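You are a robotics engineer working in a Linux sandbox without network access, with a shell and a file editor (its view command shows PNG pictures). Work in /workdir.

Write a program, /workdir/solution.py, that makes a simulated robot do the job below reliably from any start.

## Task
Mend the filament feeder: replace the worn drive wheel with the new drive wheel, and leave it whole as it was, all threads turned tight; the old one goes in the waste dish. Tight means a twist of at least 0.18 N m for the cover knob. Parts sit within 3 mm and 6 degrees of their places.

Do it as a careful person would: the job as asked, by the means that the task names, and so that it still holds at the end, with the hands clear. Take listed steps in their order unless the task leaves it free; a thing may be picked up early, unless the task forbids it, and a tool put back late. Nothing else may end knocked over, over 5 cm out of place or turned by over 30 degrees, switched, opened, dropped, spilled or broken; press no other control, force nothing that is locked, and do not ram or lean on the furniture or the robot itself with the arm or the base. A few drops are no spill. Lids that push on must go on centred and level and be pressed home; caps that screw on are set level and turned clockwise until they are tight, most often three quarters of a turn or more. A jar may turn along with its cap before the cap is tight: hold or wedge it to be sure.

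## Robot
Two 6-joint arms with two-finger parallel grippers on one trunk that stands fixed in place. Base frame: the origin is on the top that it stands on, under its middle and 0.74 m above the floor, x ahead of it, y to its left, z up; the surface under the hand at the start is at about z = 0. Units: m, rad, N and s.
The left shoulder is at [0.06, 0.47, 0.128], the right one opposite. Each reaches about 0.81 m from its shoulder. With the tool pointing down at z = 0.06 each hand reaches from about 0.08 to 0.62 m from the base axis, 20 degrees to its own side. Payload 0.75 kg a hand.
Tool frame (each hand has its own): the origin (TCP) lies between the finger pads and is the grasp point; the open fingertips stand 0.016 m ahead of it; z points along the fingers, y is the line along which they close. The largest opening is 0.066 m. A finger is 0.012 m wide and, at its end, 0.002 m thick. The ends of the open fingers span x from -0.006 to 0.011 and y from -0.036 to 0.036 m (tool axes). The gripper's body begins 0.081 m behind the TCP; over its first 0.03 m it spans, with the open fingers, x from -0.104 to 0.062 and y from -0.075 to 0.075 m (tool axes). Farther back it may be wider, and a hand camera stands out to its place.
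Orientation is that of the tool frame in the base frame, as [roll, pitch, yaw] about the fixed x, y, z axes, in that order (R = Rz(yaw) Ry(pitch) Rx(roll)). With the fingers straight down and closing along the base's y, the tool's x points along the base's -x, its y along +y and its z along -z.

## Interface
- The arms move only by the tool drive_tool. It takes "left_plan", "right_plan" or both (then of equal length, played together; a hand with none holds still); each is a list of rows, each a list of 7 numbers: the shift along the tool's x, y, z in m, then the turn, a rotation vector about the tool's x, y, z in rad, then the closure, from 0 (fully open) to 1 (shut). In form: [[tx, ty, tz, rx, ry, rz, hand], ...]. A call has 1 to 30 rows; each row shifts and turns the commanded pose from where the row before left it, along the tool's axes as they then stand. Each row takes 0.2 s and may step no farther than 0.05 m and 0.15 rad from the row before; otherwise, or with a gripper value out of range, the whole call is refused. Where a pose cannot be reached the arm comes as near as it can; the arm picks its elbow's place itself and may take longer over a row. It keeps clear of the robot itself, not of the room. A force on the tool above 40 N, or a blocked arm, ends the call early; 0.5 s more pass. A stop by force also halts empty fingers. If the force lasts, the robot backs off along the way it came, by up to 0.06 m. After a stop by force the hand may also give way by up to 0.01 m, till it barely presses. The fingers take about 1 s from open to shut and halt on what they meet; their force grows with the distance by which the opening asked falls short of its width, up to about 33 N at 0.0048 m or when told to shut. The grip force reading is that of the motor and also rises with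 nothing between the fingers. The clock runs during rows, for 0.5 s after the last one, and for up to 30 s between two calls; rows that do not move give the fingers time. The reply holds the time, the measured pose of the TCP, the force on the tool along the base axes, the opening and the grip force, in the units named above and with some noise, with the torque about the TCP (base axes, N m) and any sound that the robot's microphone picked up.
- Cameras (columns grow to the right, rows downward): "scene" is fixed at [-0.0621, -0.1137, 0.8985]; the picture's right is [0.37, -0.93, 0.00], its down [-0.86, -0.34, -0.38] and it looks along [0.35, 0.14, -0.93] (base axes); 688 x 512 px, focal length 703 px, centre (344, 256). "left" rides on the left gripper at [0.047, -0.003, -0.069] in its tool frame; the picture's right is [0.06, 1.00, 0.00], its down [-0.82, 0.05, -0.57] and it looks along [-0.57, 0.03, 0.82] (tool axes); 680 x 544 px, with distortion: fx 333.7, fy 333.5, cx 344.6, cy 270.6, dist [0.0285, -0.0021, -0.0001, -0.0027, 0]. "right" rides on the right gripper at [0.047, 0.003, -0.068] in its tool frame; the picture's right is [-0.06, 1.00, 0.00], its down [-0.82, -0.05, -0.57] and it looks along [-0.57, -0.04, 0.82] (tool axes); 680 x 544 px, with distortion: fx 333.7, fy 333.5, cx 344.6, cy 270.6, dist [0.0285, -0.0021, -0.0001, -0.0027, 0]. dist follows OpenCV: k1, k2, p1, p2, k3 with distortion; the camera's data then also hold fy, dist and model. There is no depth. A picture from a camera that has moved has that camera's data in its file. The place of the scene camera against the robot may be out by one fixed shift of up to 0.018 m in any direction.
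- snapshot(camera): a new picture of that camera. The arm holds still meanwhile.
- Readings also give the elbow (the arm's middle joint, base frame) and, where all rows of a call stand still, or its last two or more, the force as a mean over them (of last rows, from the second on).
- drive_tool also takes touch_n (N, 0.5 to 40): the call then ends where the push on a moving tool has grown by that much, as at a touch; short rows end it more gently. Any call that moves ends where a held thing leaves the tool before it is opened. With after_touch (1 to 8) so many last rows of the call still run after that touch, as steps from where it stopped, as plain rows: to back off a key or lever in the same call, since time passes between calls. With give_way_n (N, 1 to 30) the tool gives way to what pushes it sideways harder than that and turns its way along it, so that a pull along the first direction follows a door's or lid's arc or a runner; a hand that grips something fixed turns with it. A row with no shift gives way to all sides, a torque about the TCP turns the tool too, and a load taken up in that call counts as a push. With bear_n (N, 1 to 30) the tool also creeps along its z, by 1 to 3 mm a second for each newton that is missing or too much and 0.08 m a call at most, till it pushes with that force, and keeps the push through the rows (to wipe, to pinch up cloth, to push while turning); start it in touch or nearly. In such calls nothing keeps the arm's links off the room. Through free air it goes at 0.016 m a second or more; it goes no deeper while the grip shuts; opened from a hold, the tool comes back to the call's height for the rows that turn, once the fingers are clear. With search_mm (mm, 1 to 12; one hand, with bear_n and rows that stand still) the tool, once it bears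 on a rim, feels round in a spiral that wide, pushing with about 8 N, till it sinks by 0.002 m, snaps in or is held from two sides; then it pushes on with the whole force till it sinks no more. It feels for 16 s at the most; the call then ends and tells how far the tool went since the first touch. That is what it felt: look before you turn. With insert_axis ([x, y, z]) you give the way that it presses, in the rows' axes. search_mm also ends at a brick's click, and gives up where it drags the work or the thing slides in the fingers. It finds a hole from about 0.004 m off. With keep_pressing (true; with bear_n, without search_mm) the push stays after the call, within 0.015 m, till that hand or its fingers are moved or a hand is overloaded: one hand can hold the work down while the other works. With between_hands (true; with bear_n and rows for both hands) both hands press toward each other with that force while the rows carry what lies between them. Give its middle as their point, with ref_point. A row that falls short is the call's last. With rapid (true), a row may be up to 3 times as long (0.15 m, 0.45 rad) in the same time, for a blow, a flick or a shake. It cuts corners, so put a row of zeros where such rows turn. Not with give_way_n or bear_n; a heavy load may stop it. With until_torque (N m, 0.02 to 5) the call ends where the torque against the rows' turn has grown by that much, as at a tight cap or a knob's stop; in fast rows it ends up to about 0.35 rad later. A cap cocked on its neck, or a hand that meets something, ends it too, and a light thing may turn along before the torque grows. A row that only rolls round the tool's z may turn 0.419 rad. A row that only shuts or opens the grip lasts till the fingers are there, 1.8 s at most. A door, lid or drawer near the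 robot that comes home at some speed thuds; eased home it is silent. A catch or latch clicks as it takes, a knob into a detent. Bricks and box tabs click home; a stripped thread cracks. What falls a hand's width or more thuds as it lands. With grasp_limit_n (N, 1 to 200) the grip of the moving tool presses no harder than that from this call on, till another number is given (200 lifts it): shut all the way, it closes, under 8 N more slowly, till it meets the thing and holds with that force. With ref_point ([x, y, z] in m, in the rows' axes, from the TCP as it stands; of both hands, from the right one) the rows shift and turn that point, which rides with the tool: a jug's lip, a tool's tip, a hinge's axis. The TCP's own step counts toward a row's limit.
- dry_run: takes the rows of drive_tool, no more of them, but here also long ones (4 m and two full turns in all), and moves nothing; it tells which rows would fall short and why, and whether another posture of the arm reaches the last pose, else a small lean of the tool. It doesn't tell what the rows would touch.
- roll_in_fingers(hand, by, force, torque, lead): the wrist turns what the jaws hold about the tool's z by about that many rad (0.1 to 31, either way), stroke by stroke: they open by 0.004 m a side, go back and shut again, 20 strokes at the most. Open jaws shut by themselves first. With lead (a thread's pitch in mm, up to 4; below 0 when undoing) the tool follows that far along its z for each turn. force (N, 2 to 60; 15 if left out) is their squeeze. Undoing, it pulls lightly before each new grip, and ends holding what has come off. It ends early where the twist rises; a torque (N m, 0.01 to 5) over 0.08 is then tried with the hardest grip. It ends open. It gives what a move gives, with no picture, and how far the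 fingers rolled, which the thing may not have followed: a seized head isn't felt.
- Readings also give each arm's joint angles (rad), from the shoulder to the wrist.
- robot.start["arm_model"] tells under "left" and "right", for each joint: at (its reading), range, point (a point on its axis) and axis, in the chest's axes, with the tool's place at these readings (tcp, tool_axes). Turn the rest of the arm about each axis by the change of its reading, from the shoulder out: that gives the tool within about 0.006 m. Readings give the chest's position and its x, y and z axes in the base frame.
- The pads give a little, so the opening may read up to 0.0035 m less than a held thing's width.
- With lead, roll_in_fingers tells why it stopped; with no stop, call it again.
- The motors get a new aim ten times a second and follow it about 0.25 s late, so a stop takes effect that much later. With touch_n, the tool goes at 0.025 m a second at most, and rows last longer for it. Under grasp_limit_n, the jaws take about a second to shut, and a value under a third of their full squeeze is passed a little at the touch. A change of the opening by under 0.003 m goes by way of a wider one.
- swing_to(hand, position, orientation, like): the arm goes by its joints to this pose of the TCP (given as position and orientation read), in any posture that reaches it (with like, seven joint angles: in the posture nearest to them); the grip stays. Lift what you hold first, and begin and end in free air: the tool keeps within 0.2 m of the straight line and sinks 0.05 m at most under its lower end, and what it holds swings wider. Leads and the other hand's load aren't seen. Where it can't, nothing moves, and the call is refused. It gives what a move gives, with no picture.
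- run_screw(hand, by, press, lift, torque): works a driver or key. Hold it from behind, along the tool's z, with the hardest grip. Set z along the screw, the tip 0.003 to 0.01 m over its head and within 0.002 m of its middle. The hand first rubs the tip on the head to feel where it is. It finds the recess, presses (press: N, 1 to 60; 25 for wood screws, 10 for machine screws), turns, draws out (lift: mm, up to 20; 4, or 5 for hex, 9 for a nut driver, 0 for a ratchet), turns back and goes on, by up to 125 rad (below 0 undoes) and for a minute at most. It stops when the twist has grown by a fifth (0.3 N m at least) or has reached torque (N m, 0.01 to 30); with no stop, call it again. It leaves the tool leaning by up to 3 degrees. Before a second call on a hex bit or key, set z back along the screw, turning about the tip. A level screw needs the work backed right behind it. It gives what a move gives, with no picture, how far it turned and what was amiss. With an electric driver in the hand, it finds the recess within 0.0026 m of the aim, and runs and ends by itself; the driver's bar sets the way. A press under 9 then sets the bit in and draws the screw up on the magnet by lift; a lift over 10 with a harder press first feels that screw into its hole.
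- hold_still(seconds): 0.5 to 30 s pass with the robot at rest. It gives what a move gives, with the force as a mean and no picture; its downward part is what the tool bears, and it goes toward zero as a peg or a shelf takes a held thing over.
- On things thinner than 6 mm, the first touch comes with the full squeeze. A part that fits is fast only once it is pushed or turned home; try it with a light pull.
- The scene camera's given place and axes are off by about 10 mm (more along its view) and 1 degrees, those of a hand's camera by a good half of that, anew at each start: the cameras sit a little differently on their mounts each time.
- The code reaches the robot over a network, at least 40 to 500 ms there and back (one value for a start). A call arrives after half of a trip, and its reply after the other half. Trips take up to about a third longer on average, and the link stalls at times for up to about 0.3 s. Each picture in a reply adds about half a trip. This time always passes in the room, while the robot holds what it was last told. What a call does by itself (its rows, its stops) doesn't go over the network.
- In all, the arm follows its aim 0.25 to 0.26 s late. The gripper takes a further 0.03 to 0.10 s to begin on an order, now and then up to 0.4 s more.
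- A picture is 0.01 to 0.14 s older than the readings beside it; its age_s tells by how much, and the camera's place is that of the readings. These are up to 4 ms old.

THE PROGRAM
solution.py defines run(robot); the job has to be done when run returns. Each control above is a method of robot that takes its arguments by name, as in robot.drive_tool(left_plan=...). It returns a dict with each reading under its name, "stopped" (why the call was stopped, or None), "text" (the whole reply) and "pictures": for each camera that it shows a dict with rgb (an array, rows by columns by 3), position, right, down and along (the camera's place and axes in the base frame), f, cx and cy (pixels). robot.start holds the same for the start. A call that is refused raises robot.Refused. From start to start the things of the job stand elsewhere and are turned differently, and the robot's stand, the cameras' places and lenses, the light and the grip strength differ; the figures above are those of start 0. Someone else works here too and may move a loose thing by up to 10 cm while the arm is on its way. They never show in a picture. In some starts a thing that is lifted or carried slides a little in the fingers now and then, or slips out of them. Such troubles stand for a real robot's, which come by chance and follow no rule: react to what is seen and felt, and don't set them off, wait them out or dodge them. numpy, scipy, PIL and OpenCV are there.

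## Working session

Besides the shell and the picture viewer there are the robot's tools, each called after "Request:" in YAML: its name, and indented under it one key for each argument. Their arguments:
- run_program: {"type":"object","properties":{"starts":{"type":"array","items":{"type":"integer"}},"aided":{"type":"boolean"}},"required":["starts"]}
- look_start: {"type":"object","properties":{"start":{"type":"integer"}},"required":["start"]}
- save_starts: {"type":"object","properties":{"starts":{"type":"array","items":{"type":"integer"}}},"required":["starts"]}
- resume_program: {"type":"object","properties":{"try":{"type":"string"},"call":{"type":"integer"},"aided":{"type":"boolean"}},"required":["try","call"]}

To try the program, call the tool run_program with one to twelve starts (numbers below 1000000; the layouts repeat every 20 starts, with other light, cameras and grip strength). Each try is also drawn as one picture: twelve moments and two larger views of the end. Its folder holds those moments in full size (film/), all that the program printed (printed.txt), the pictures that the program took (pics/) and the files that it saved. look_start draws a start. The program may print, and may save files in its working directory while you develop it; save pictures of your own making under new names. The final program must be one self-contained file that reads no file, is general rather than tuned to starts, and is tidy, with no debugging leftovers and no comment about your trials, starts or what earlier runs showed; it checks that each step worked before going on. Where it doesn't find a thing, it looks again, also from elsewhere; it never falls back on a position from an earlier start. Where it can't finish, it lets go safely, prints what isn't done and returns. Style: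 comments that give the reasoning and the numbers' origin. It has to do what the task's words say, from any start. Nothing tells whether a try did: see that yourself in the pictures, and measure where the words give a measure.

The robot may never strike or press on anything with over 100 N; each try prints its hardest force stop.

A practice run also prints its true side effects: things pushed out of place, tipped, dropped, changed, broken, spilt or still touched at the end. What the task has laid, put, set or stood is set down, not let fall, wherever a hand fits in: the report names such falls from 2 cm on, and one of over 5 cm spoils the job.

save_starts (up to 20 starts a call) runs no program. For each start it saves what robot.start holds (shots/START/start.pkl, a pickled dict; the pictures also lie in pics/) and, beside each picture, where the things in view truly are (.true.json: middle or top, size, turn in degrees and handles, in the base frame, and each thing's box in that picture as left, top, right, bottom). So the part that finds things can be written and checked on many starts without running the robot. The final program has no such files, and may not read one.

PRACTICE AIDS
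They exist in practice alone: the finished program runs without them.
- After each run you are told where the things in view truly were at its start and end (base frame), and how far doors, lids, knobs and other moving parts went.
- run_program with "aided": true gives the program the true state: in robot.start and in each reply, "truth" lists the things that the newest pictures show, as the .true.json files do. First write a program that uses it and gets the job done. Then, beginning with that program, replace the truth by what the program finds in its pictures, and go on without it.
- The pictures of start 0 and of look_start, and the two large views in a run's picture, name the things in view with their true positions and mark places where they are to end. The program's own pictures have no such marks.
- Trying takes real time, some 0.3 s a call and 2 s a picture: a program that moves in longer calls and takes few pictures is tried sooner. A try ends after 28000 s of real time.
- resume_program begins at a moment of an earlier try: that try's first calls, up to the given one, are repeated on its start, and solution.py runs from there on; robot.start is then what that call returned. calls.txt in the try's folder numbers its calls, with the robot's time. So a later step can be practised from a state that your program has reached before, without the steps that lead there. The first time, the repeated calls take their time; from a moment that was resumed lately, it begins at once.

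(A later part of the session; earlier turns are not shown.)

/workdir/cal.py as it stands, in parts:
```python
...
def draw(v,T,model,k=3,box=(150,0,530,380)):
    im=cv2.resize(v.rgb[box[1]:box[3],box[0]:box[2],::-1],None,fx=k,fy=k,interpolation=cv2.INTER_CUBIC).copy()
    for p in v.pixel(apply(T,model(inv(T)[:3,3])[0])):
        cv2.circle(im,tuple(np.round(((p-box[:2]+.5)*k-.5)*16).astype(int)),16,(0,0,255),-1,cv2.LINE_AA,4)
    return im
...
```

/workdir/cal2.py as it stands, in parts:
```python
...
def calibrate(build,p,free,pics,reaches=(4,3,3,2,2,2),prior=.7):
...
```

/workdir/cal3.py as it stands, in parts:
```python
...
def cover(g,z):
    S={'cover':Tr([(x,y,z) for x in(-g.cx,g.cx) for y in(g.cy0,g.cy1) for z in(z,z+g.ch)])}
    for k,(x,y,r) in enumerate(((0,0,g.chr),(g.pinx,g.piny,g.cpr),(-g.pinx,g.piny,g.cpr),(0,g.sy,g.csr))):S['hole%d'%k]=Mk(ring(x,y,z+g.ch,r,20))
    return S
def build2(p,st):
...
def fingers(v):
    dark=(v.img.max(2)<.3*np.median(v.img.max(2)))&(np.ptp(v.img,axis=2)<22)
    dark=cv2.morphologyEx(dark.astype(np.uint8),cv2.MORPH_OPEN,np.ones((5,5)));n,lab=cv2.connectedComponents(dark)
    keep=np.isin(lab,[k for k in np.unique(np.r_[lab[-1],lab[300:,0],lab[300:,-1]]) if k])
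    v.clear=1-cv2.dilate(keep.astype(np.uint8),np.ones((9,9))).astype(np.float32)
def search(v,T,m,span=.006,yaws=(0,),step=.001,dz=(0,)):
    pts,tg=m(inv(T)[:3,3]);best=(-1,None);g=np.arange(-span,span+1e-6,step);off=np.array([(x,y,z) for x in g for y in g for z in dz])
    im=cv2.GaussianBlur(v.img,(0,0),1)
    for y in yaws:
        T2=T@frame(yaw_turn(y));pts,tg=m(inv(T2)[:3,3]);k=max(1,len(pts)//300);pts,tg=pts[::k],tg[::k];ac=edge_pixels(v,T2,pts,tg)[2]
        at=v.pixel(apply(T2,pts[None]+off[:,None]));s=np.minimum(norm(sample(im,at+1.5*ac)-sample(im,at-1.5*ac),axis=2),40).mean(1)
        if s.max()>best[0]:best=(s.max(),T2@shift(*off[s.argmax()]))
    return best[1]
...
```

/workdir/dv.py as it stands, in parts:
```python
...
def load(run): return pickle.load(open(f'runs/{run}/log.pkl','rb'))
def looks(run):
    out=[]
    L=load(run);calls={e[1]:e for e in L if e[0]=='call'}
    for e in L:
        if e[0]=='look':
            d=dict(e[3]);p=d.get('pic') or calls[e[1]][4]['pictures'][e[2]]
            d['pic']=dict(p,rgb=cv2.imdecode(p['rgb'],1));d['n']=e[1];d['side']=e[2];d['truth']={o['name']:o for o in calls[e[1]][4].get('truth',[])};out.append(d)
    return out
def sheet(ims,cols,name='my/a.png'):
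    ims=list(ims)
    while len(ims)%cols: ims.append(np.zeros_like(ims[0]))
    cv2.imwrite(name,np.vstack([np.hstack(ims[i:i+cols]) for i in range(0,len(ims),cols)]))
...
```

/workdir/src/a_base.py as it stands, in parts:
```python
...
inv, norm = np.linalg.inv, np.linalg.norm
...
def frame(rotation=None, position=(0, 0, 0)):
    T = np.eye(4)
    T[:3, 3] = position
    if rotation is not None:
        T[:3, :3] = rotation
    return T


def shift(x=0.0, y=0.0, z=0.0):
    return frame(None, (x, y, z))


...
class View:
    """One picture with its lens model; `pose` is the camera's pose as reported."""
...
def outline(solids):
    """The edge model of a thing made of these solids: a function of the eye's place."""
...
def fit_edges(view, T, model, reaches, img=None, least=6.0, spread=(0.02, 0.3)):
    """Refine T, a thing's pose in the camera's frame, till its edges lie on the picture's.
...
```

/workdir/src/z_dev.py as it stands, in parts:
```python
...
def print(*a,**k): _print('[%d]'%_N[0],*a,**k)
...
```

View /workdir/my/a.png

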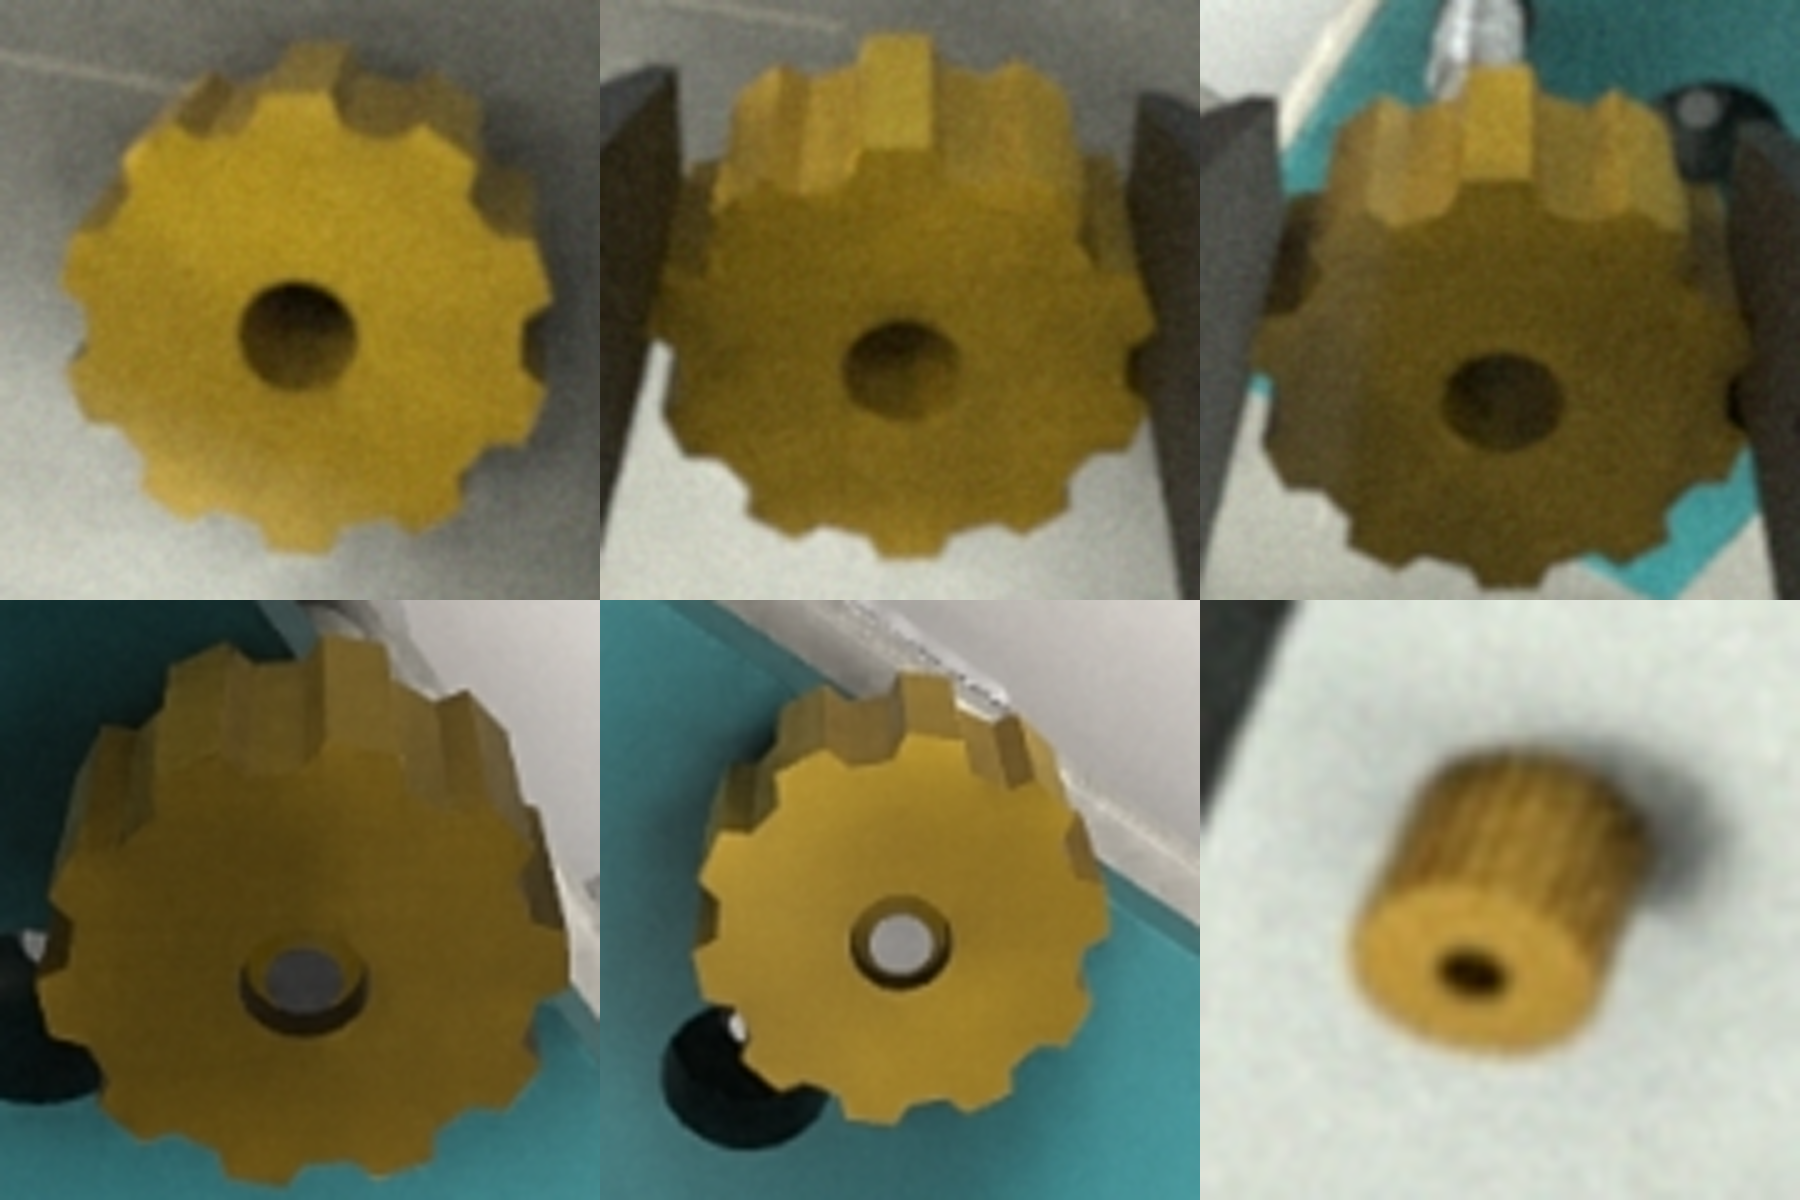

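```bash
cd /workdir; sed -i "s/Tr(\[(x,y,z) for x in(-g.cx,g.cx) for y in(g.cy0,g.cy1) for z in(z,z+g.ch)\])/Tr([(x,y,h) for x in(-g.cx,g.cx) for y in(g.cy0,g.cy1) for h in(z,z+g.ch)])/" cal3.py; time python3 cal3.py
```

```text
126 w 0.7982385908726981
128 w 0.8122977346278317
130 w 0.8528951486697965
132 w 0.849624060150376
134 w 0.8174273858921162
136 w 0.7251223491027733
5 wck 0.8728971962616823
9 wck 0.6759036144578313
11 wck 0.6793692509855453
13 wck 0.7947154471544715
15 wck 0.6972111553784861
9 wck 0.7261774370208105
19 wck 0.7054108216432866
29 wck 0.7863682604272635
99 wc 0.2126642771804062
104 wc 0.7611940298507462
4 15048 0.7932615629984051 0.2891595957437242
3 14609 0.8335957286604148 0.26128321943030053
3 14584 0.8334476138233681 0.26285548631705347
2 14212 0.8733464677737124 0.24264807360880375
2 14196 0.8743307974077205 0.24238245718940832
2 14207 0.8731611177588513 0.2436157213913414
px=53.84(0.06), py=44.07(0.05), pz=12.85(0.19), dx=39.97(0.03), dy0=-26.78(0.04), dy1=28.64(0.04), dz0=51.70(0.24), dz1=59.62(0.09), dr=4.04(0.12), bx0=28.38(0.03), bx1=38.88(0.03), by0=1.19(0.04), by1=19.61(0.04), pinx=33.53(0.02), piny=10.54(0.03), pinr=2.48(0.03), pinz=86.08(0.18), pint=88.20(0.07), pintr=1.52(0.02), fy=10.37(0.03), fz=66.81(0.09), hexr=4.48(0.03), hexx=48.63(0.03), colr=3.63(0.05), colx=50.97(0.04), idy=18.79(0.04), idr=7.19(0.03), idz0=62.74(0.29), idz1=70.35(0.13), axr=3.06(0.05), sy=-20.38(0.03), postr=4.68(0.03), studr=2.87(0.03), studt=99.53(0.07), studtr=2.06(0.02), sht=77.03(0.13), shtr=1.63(0.04), scx=42.02(0.07), scr=4.17(0.04), wr=9.01(0.03), wz0=60.32(0.29), wz1=75.10(0.15), cy0=-26.88(0.03), cy1=25.09(0.03), chr=6.51(0.02), cpr=3.14(0.02), csr=2.72(0.70), kr1=13.55(0.03), kr2=11.99(0.05), ka1=8.74(0.59), ka2=11.94(0.64), kh=13.34(0.07), kb=3.31(0.03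), kph=0.59(0.41)
real	0m37.178s
user	0m35.041s
sys	0m0.523s
```

View /workdir/my/a.png

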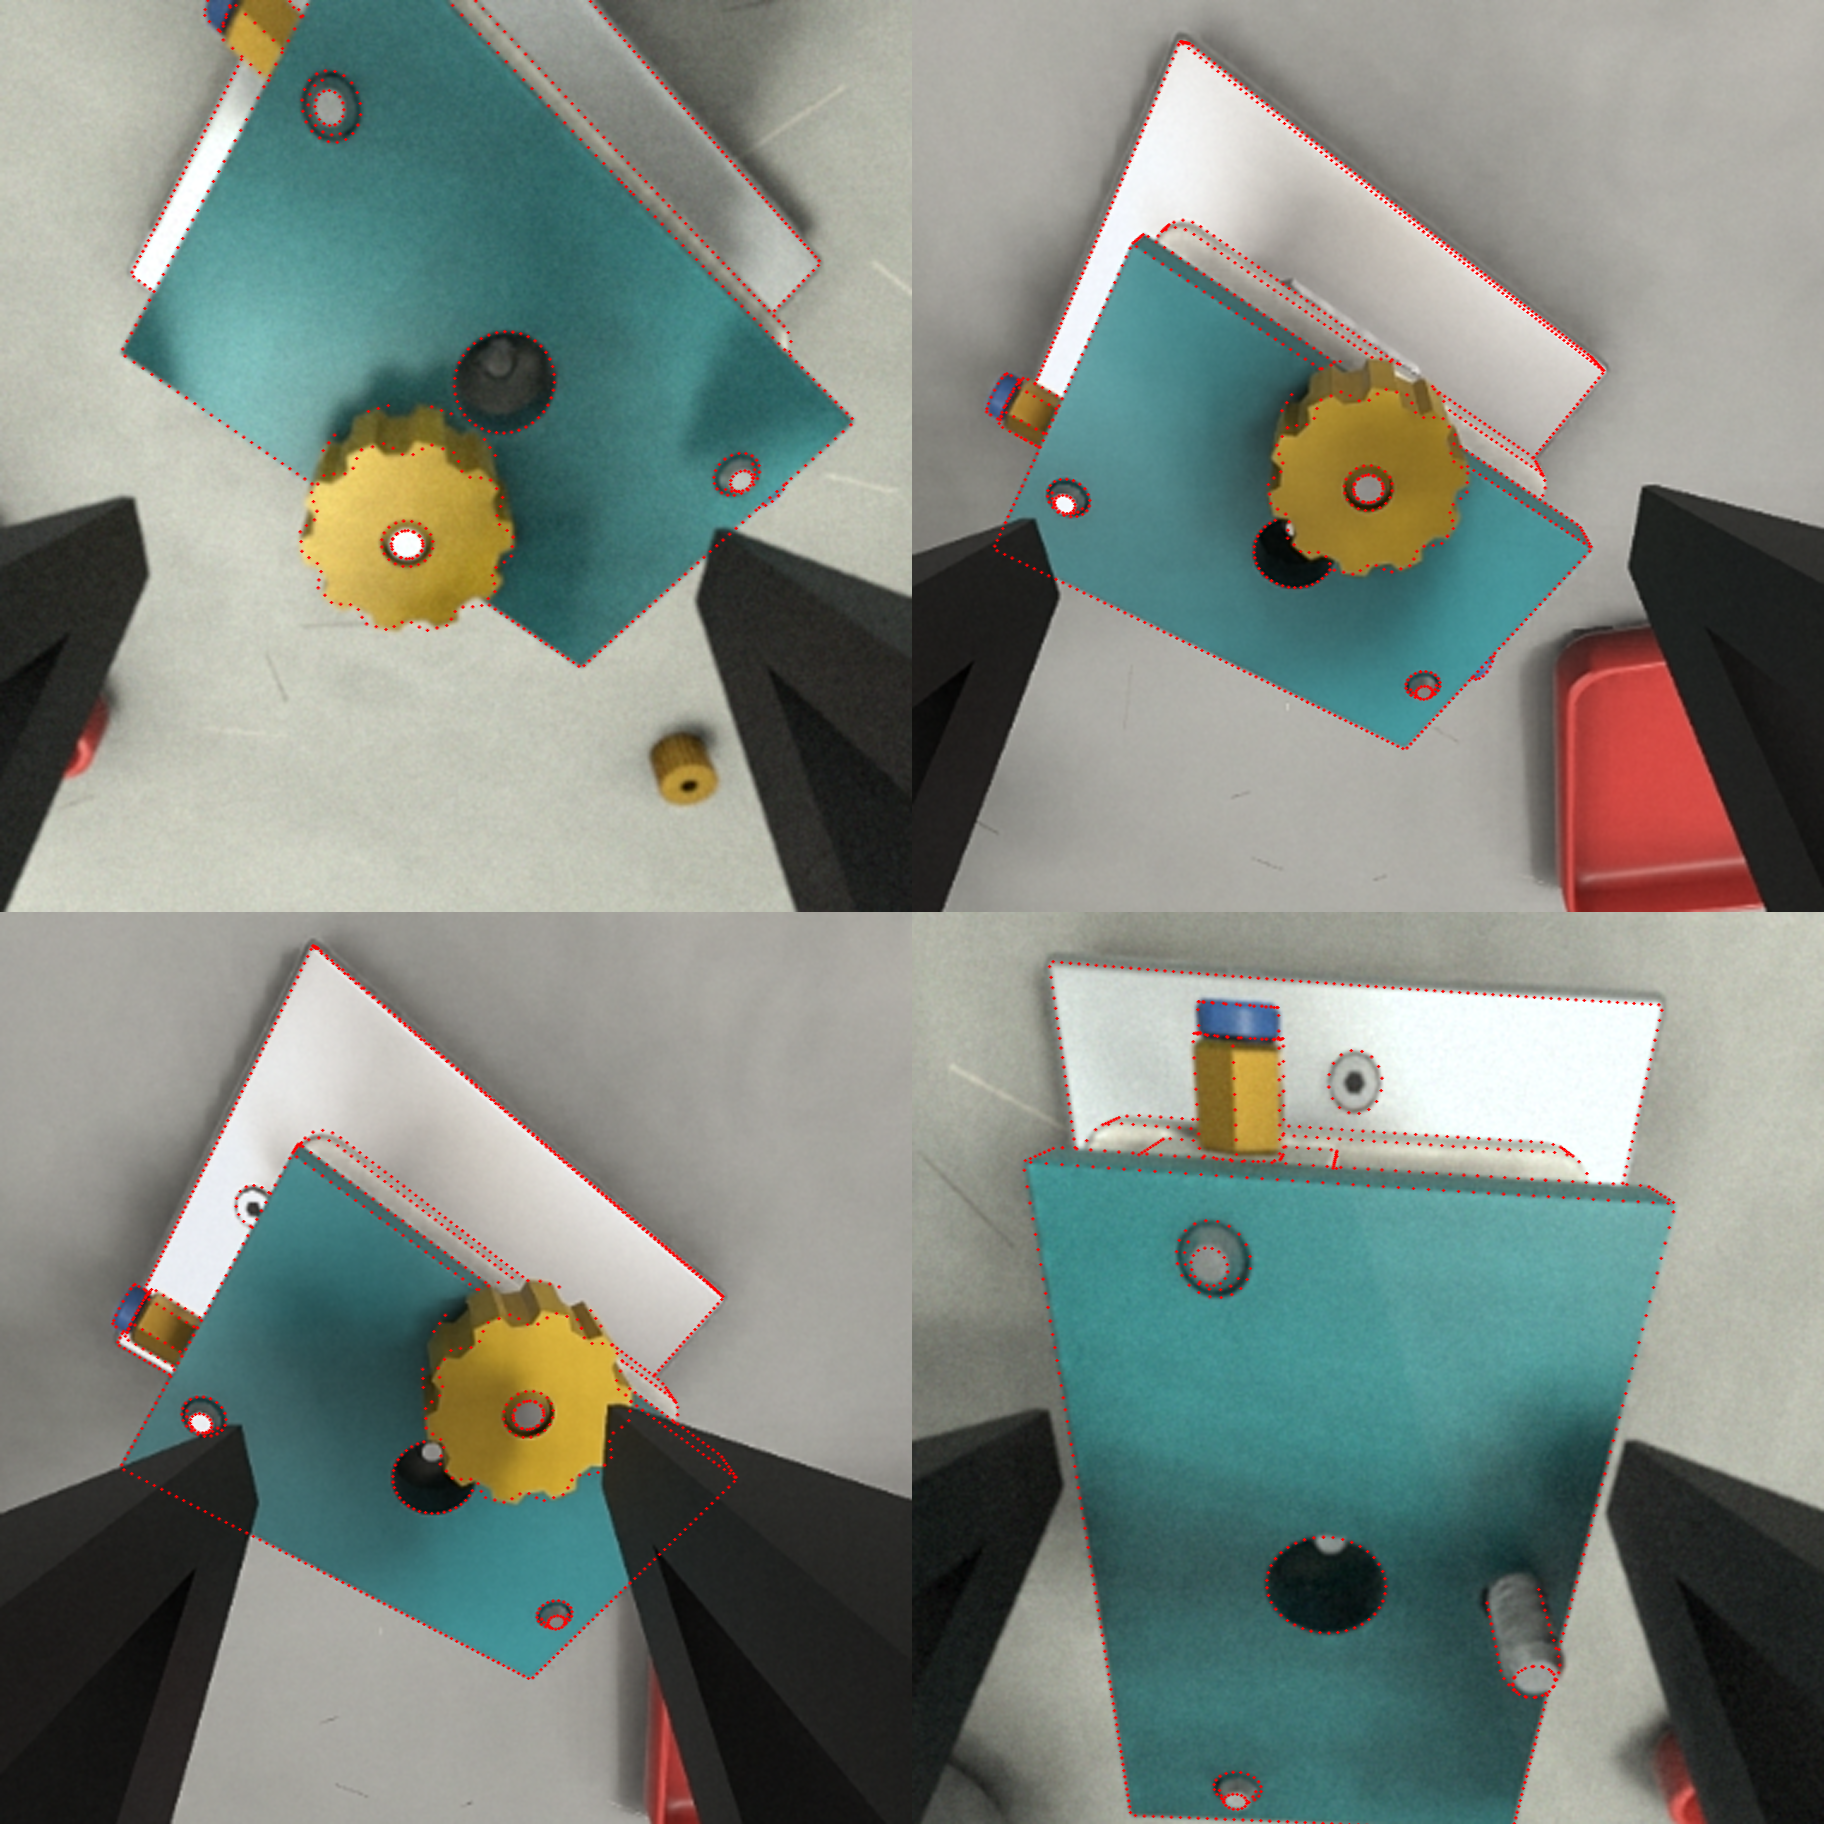

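```bash
cd /workdir; cat > cal4.py <<'E'
from cal3 import *
p,Ts=pickle.load(open('my/feeder2.pkl','rb'));p.update(kph=18,ka1=7.5,ka2=11,kr2=12.2,kh=13.2,csr=3.5)
D={d['n']:d for d in looks('011_start0')};E={d['n']:d for d in looks('009_start1')};pics=[]
L=[(D[n],'w') for n in(126,128,130,132,134,136)]+[(D[n],'wck') for n in(5,9,11,13,15)]+[(E[n],'wck') for n in(9,19,29)]+[(D[n],'wc') for n in(99,104)]
for (d,st),T in zip(L,Ts):
    if d['n']!=99:v=View(d['pic']);fingers(v);pics.append(dict(v=v,T=T,st=st))
def add(d,st,T,**kw):
    v=View(d['pic']);fingers(v);m=outline(list(build2(p,st).values()));T=search(v,T,m,**kw)
    T,sh=fit_edges(v,T,m,(5,4,3,2),spread=(.01,.05));print(d['n'],st,sh,(inv(d['mount'])@np.eye(4) if 0 else d['mount']@T)[:3,3]*1000);pics.append(dict(v=v,T=T,st=st))
flip=frame(np.diag([1.,-1,-1]))
for d,z in((D[83],.0215),(D[86],.0215),(E[41],.020),(E[112],.018),(E[185],.023)):
    add(d,'K',inv(d['mount'])@shift(0,0,z)@flip,yaws=np.radians(np.arange(0,36,4)),dz=(-.004,-.002,0,.002,.004),span=.004)
for n in(110,114,117):
    d=D[n];add(d,'C',inv(d['mount'])@shift(0,0,.015)@flip,yaws=np.radians([-2,0,2]),dz=(-.002,0,.002),span=.004)
free=[k for k in p if k not in('bz','cx','cz','ch','shr','shz','axz','studz')]
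p=calibrate(build2,p,free,pics);pickle.dump((p,[c['T'] for c in pics]),open('my/feeder3.pkl','wb'))
sheet([draw(c['v'],c['T'],outline(list(build2(p,c['st']).values())),4,(265,170,415,320)) for c in (pics[8],pics[12],pics[15],pics[17],pics[19],pics[21])],3)
E
time python3 cal4.py
```

```text
83 K 0.9238095238095239 [-1.818   0.0971 18.7575]
86 K 0.8476190476190476 [-1.5849  0.0586 18.5468]
41 K 0.7843137254901961 [ 0.4811  0.4143 19.229 ]
112 K 0.8627450980392157 [ 1.3343  2.2798 19.5437]
185 K 0.8640776699029126 [ 0.2793  2.271  29.0461]
110 C 0.5039787798408488 [-1.7794 -1.3643 11.6629]
114 C 0.4986737400530504 [-2.0148 -1.9359 13.3278]
117 C 0.40318302387267907 [-1.9257 -1.9307 13.107 ]
4 15523 0.8067383881981576 0.26600166092570915
3 15270 0.8508840864440078 0.2460685096774094
3 15289 0.8510039897965858 0.2445551639726974
2 14992 0.8859391675560299 0.2287835240971186
2 14981 0.8863894266070356 0.22751408483266752
2 14972 0.8868554635319262 0.22919855778058526
px=53.82(0.06), py=44.06(0.05), pz=12.89(0.19), dx=39.96(0.03), dy0=-26.78(0.04), dy1=28.63(0.04), dz0=51.71(0.24), dz1=59.62(0.09), dr=4.02(0.12), bx0=28.37(0.03), bx1=38.88(0.03), by0=1.19(0.04), by1=19.61(0.04), pinx=33.52(0.02), piny=10.53(0.03), pinr=2.48(0.03), pinz=86.06(0.19), pint=88.21(0.07), pintr=1.52(0.02), fy=10.37(0.03), fz=66.81(0.09), hexr=4.47(0.03), hexx=48.62(0.03), colr=3.64(0.05), colx=50.96(0.04), idy=18.79(0.04), idr=7.19(0.03), idz0=62.74(0.29), idz1=70.35(0.13), axr=3.06(0.05), sy=-20.38(0.03), postr=4.68(0.03), studr=2.87(0.03), studt=99.51(0.07), studtr=2.06(0.02), sht=77.04(0.13), shtr=1.64(0.04), scx=42.00(0.07), scr=4.17(0.04), wr=9.00(0.03), wz0=60.32(0.28), wz1=75.09(0.15), cy0=-26.87(0.03), cy1=25.09(0.03), chr=6.52(0.02), cpr=3.12(0.02), csr=2.84(0.12), kr1=13.53(0.03), kr2=11.98(0.04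), ka1=7.75(0.46), ka2=11.18(0.58), kh=13.31(0.07), kb=3.31(0.02), kph=15.47(0.34)
real	0m38.296s
user	0m38.836s
sys	0m0.356s
```

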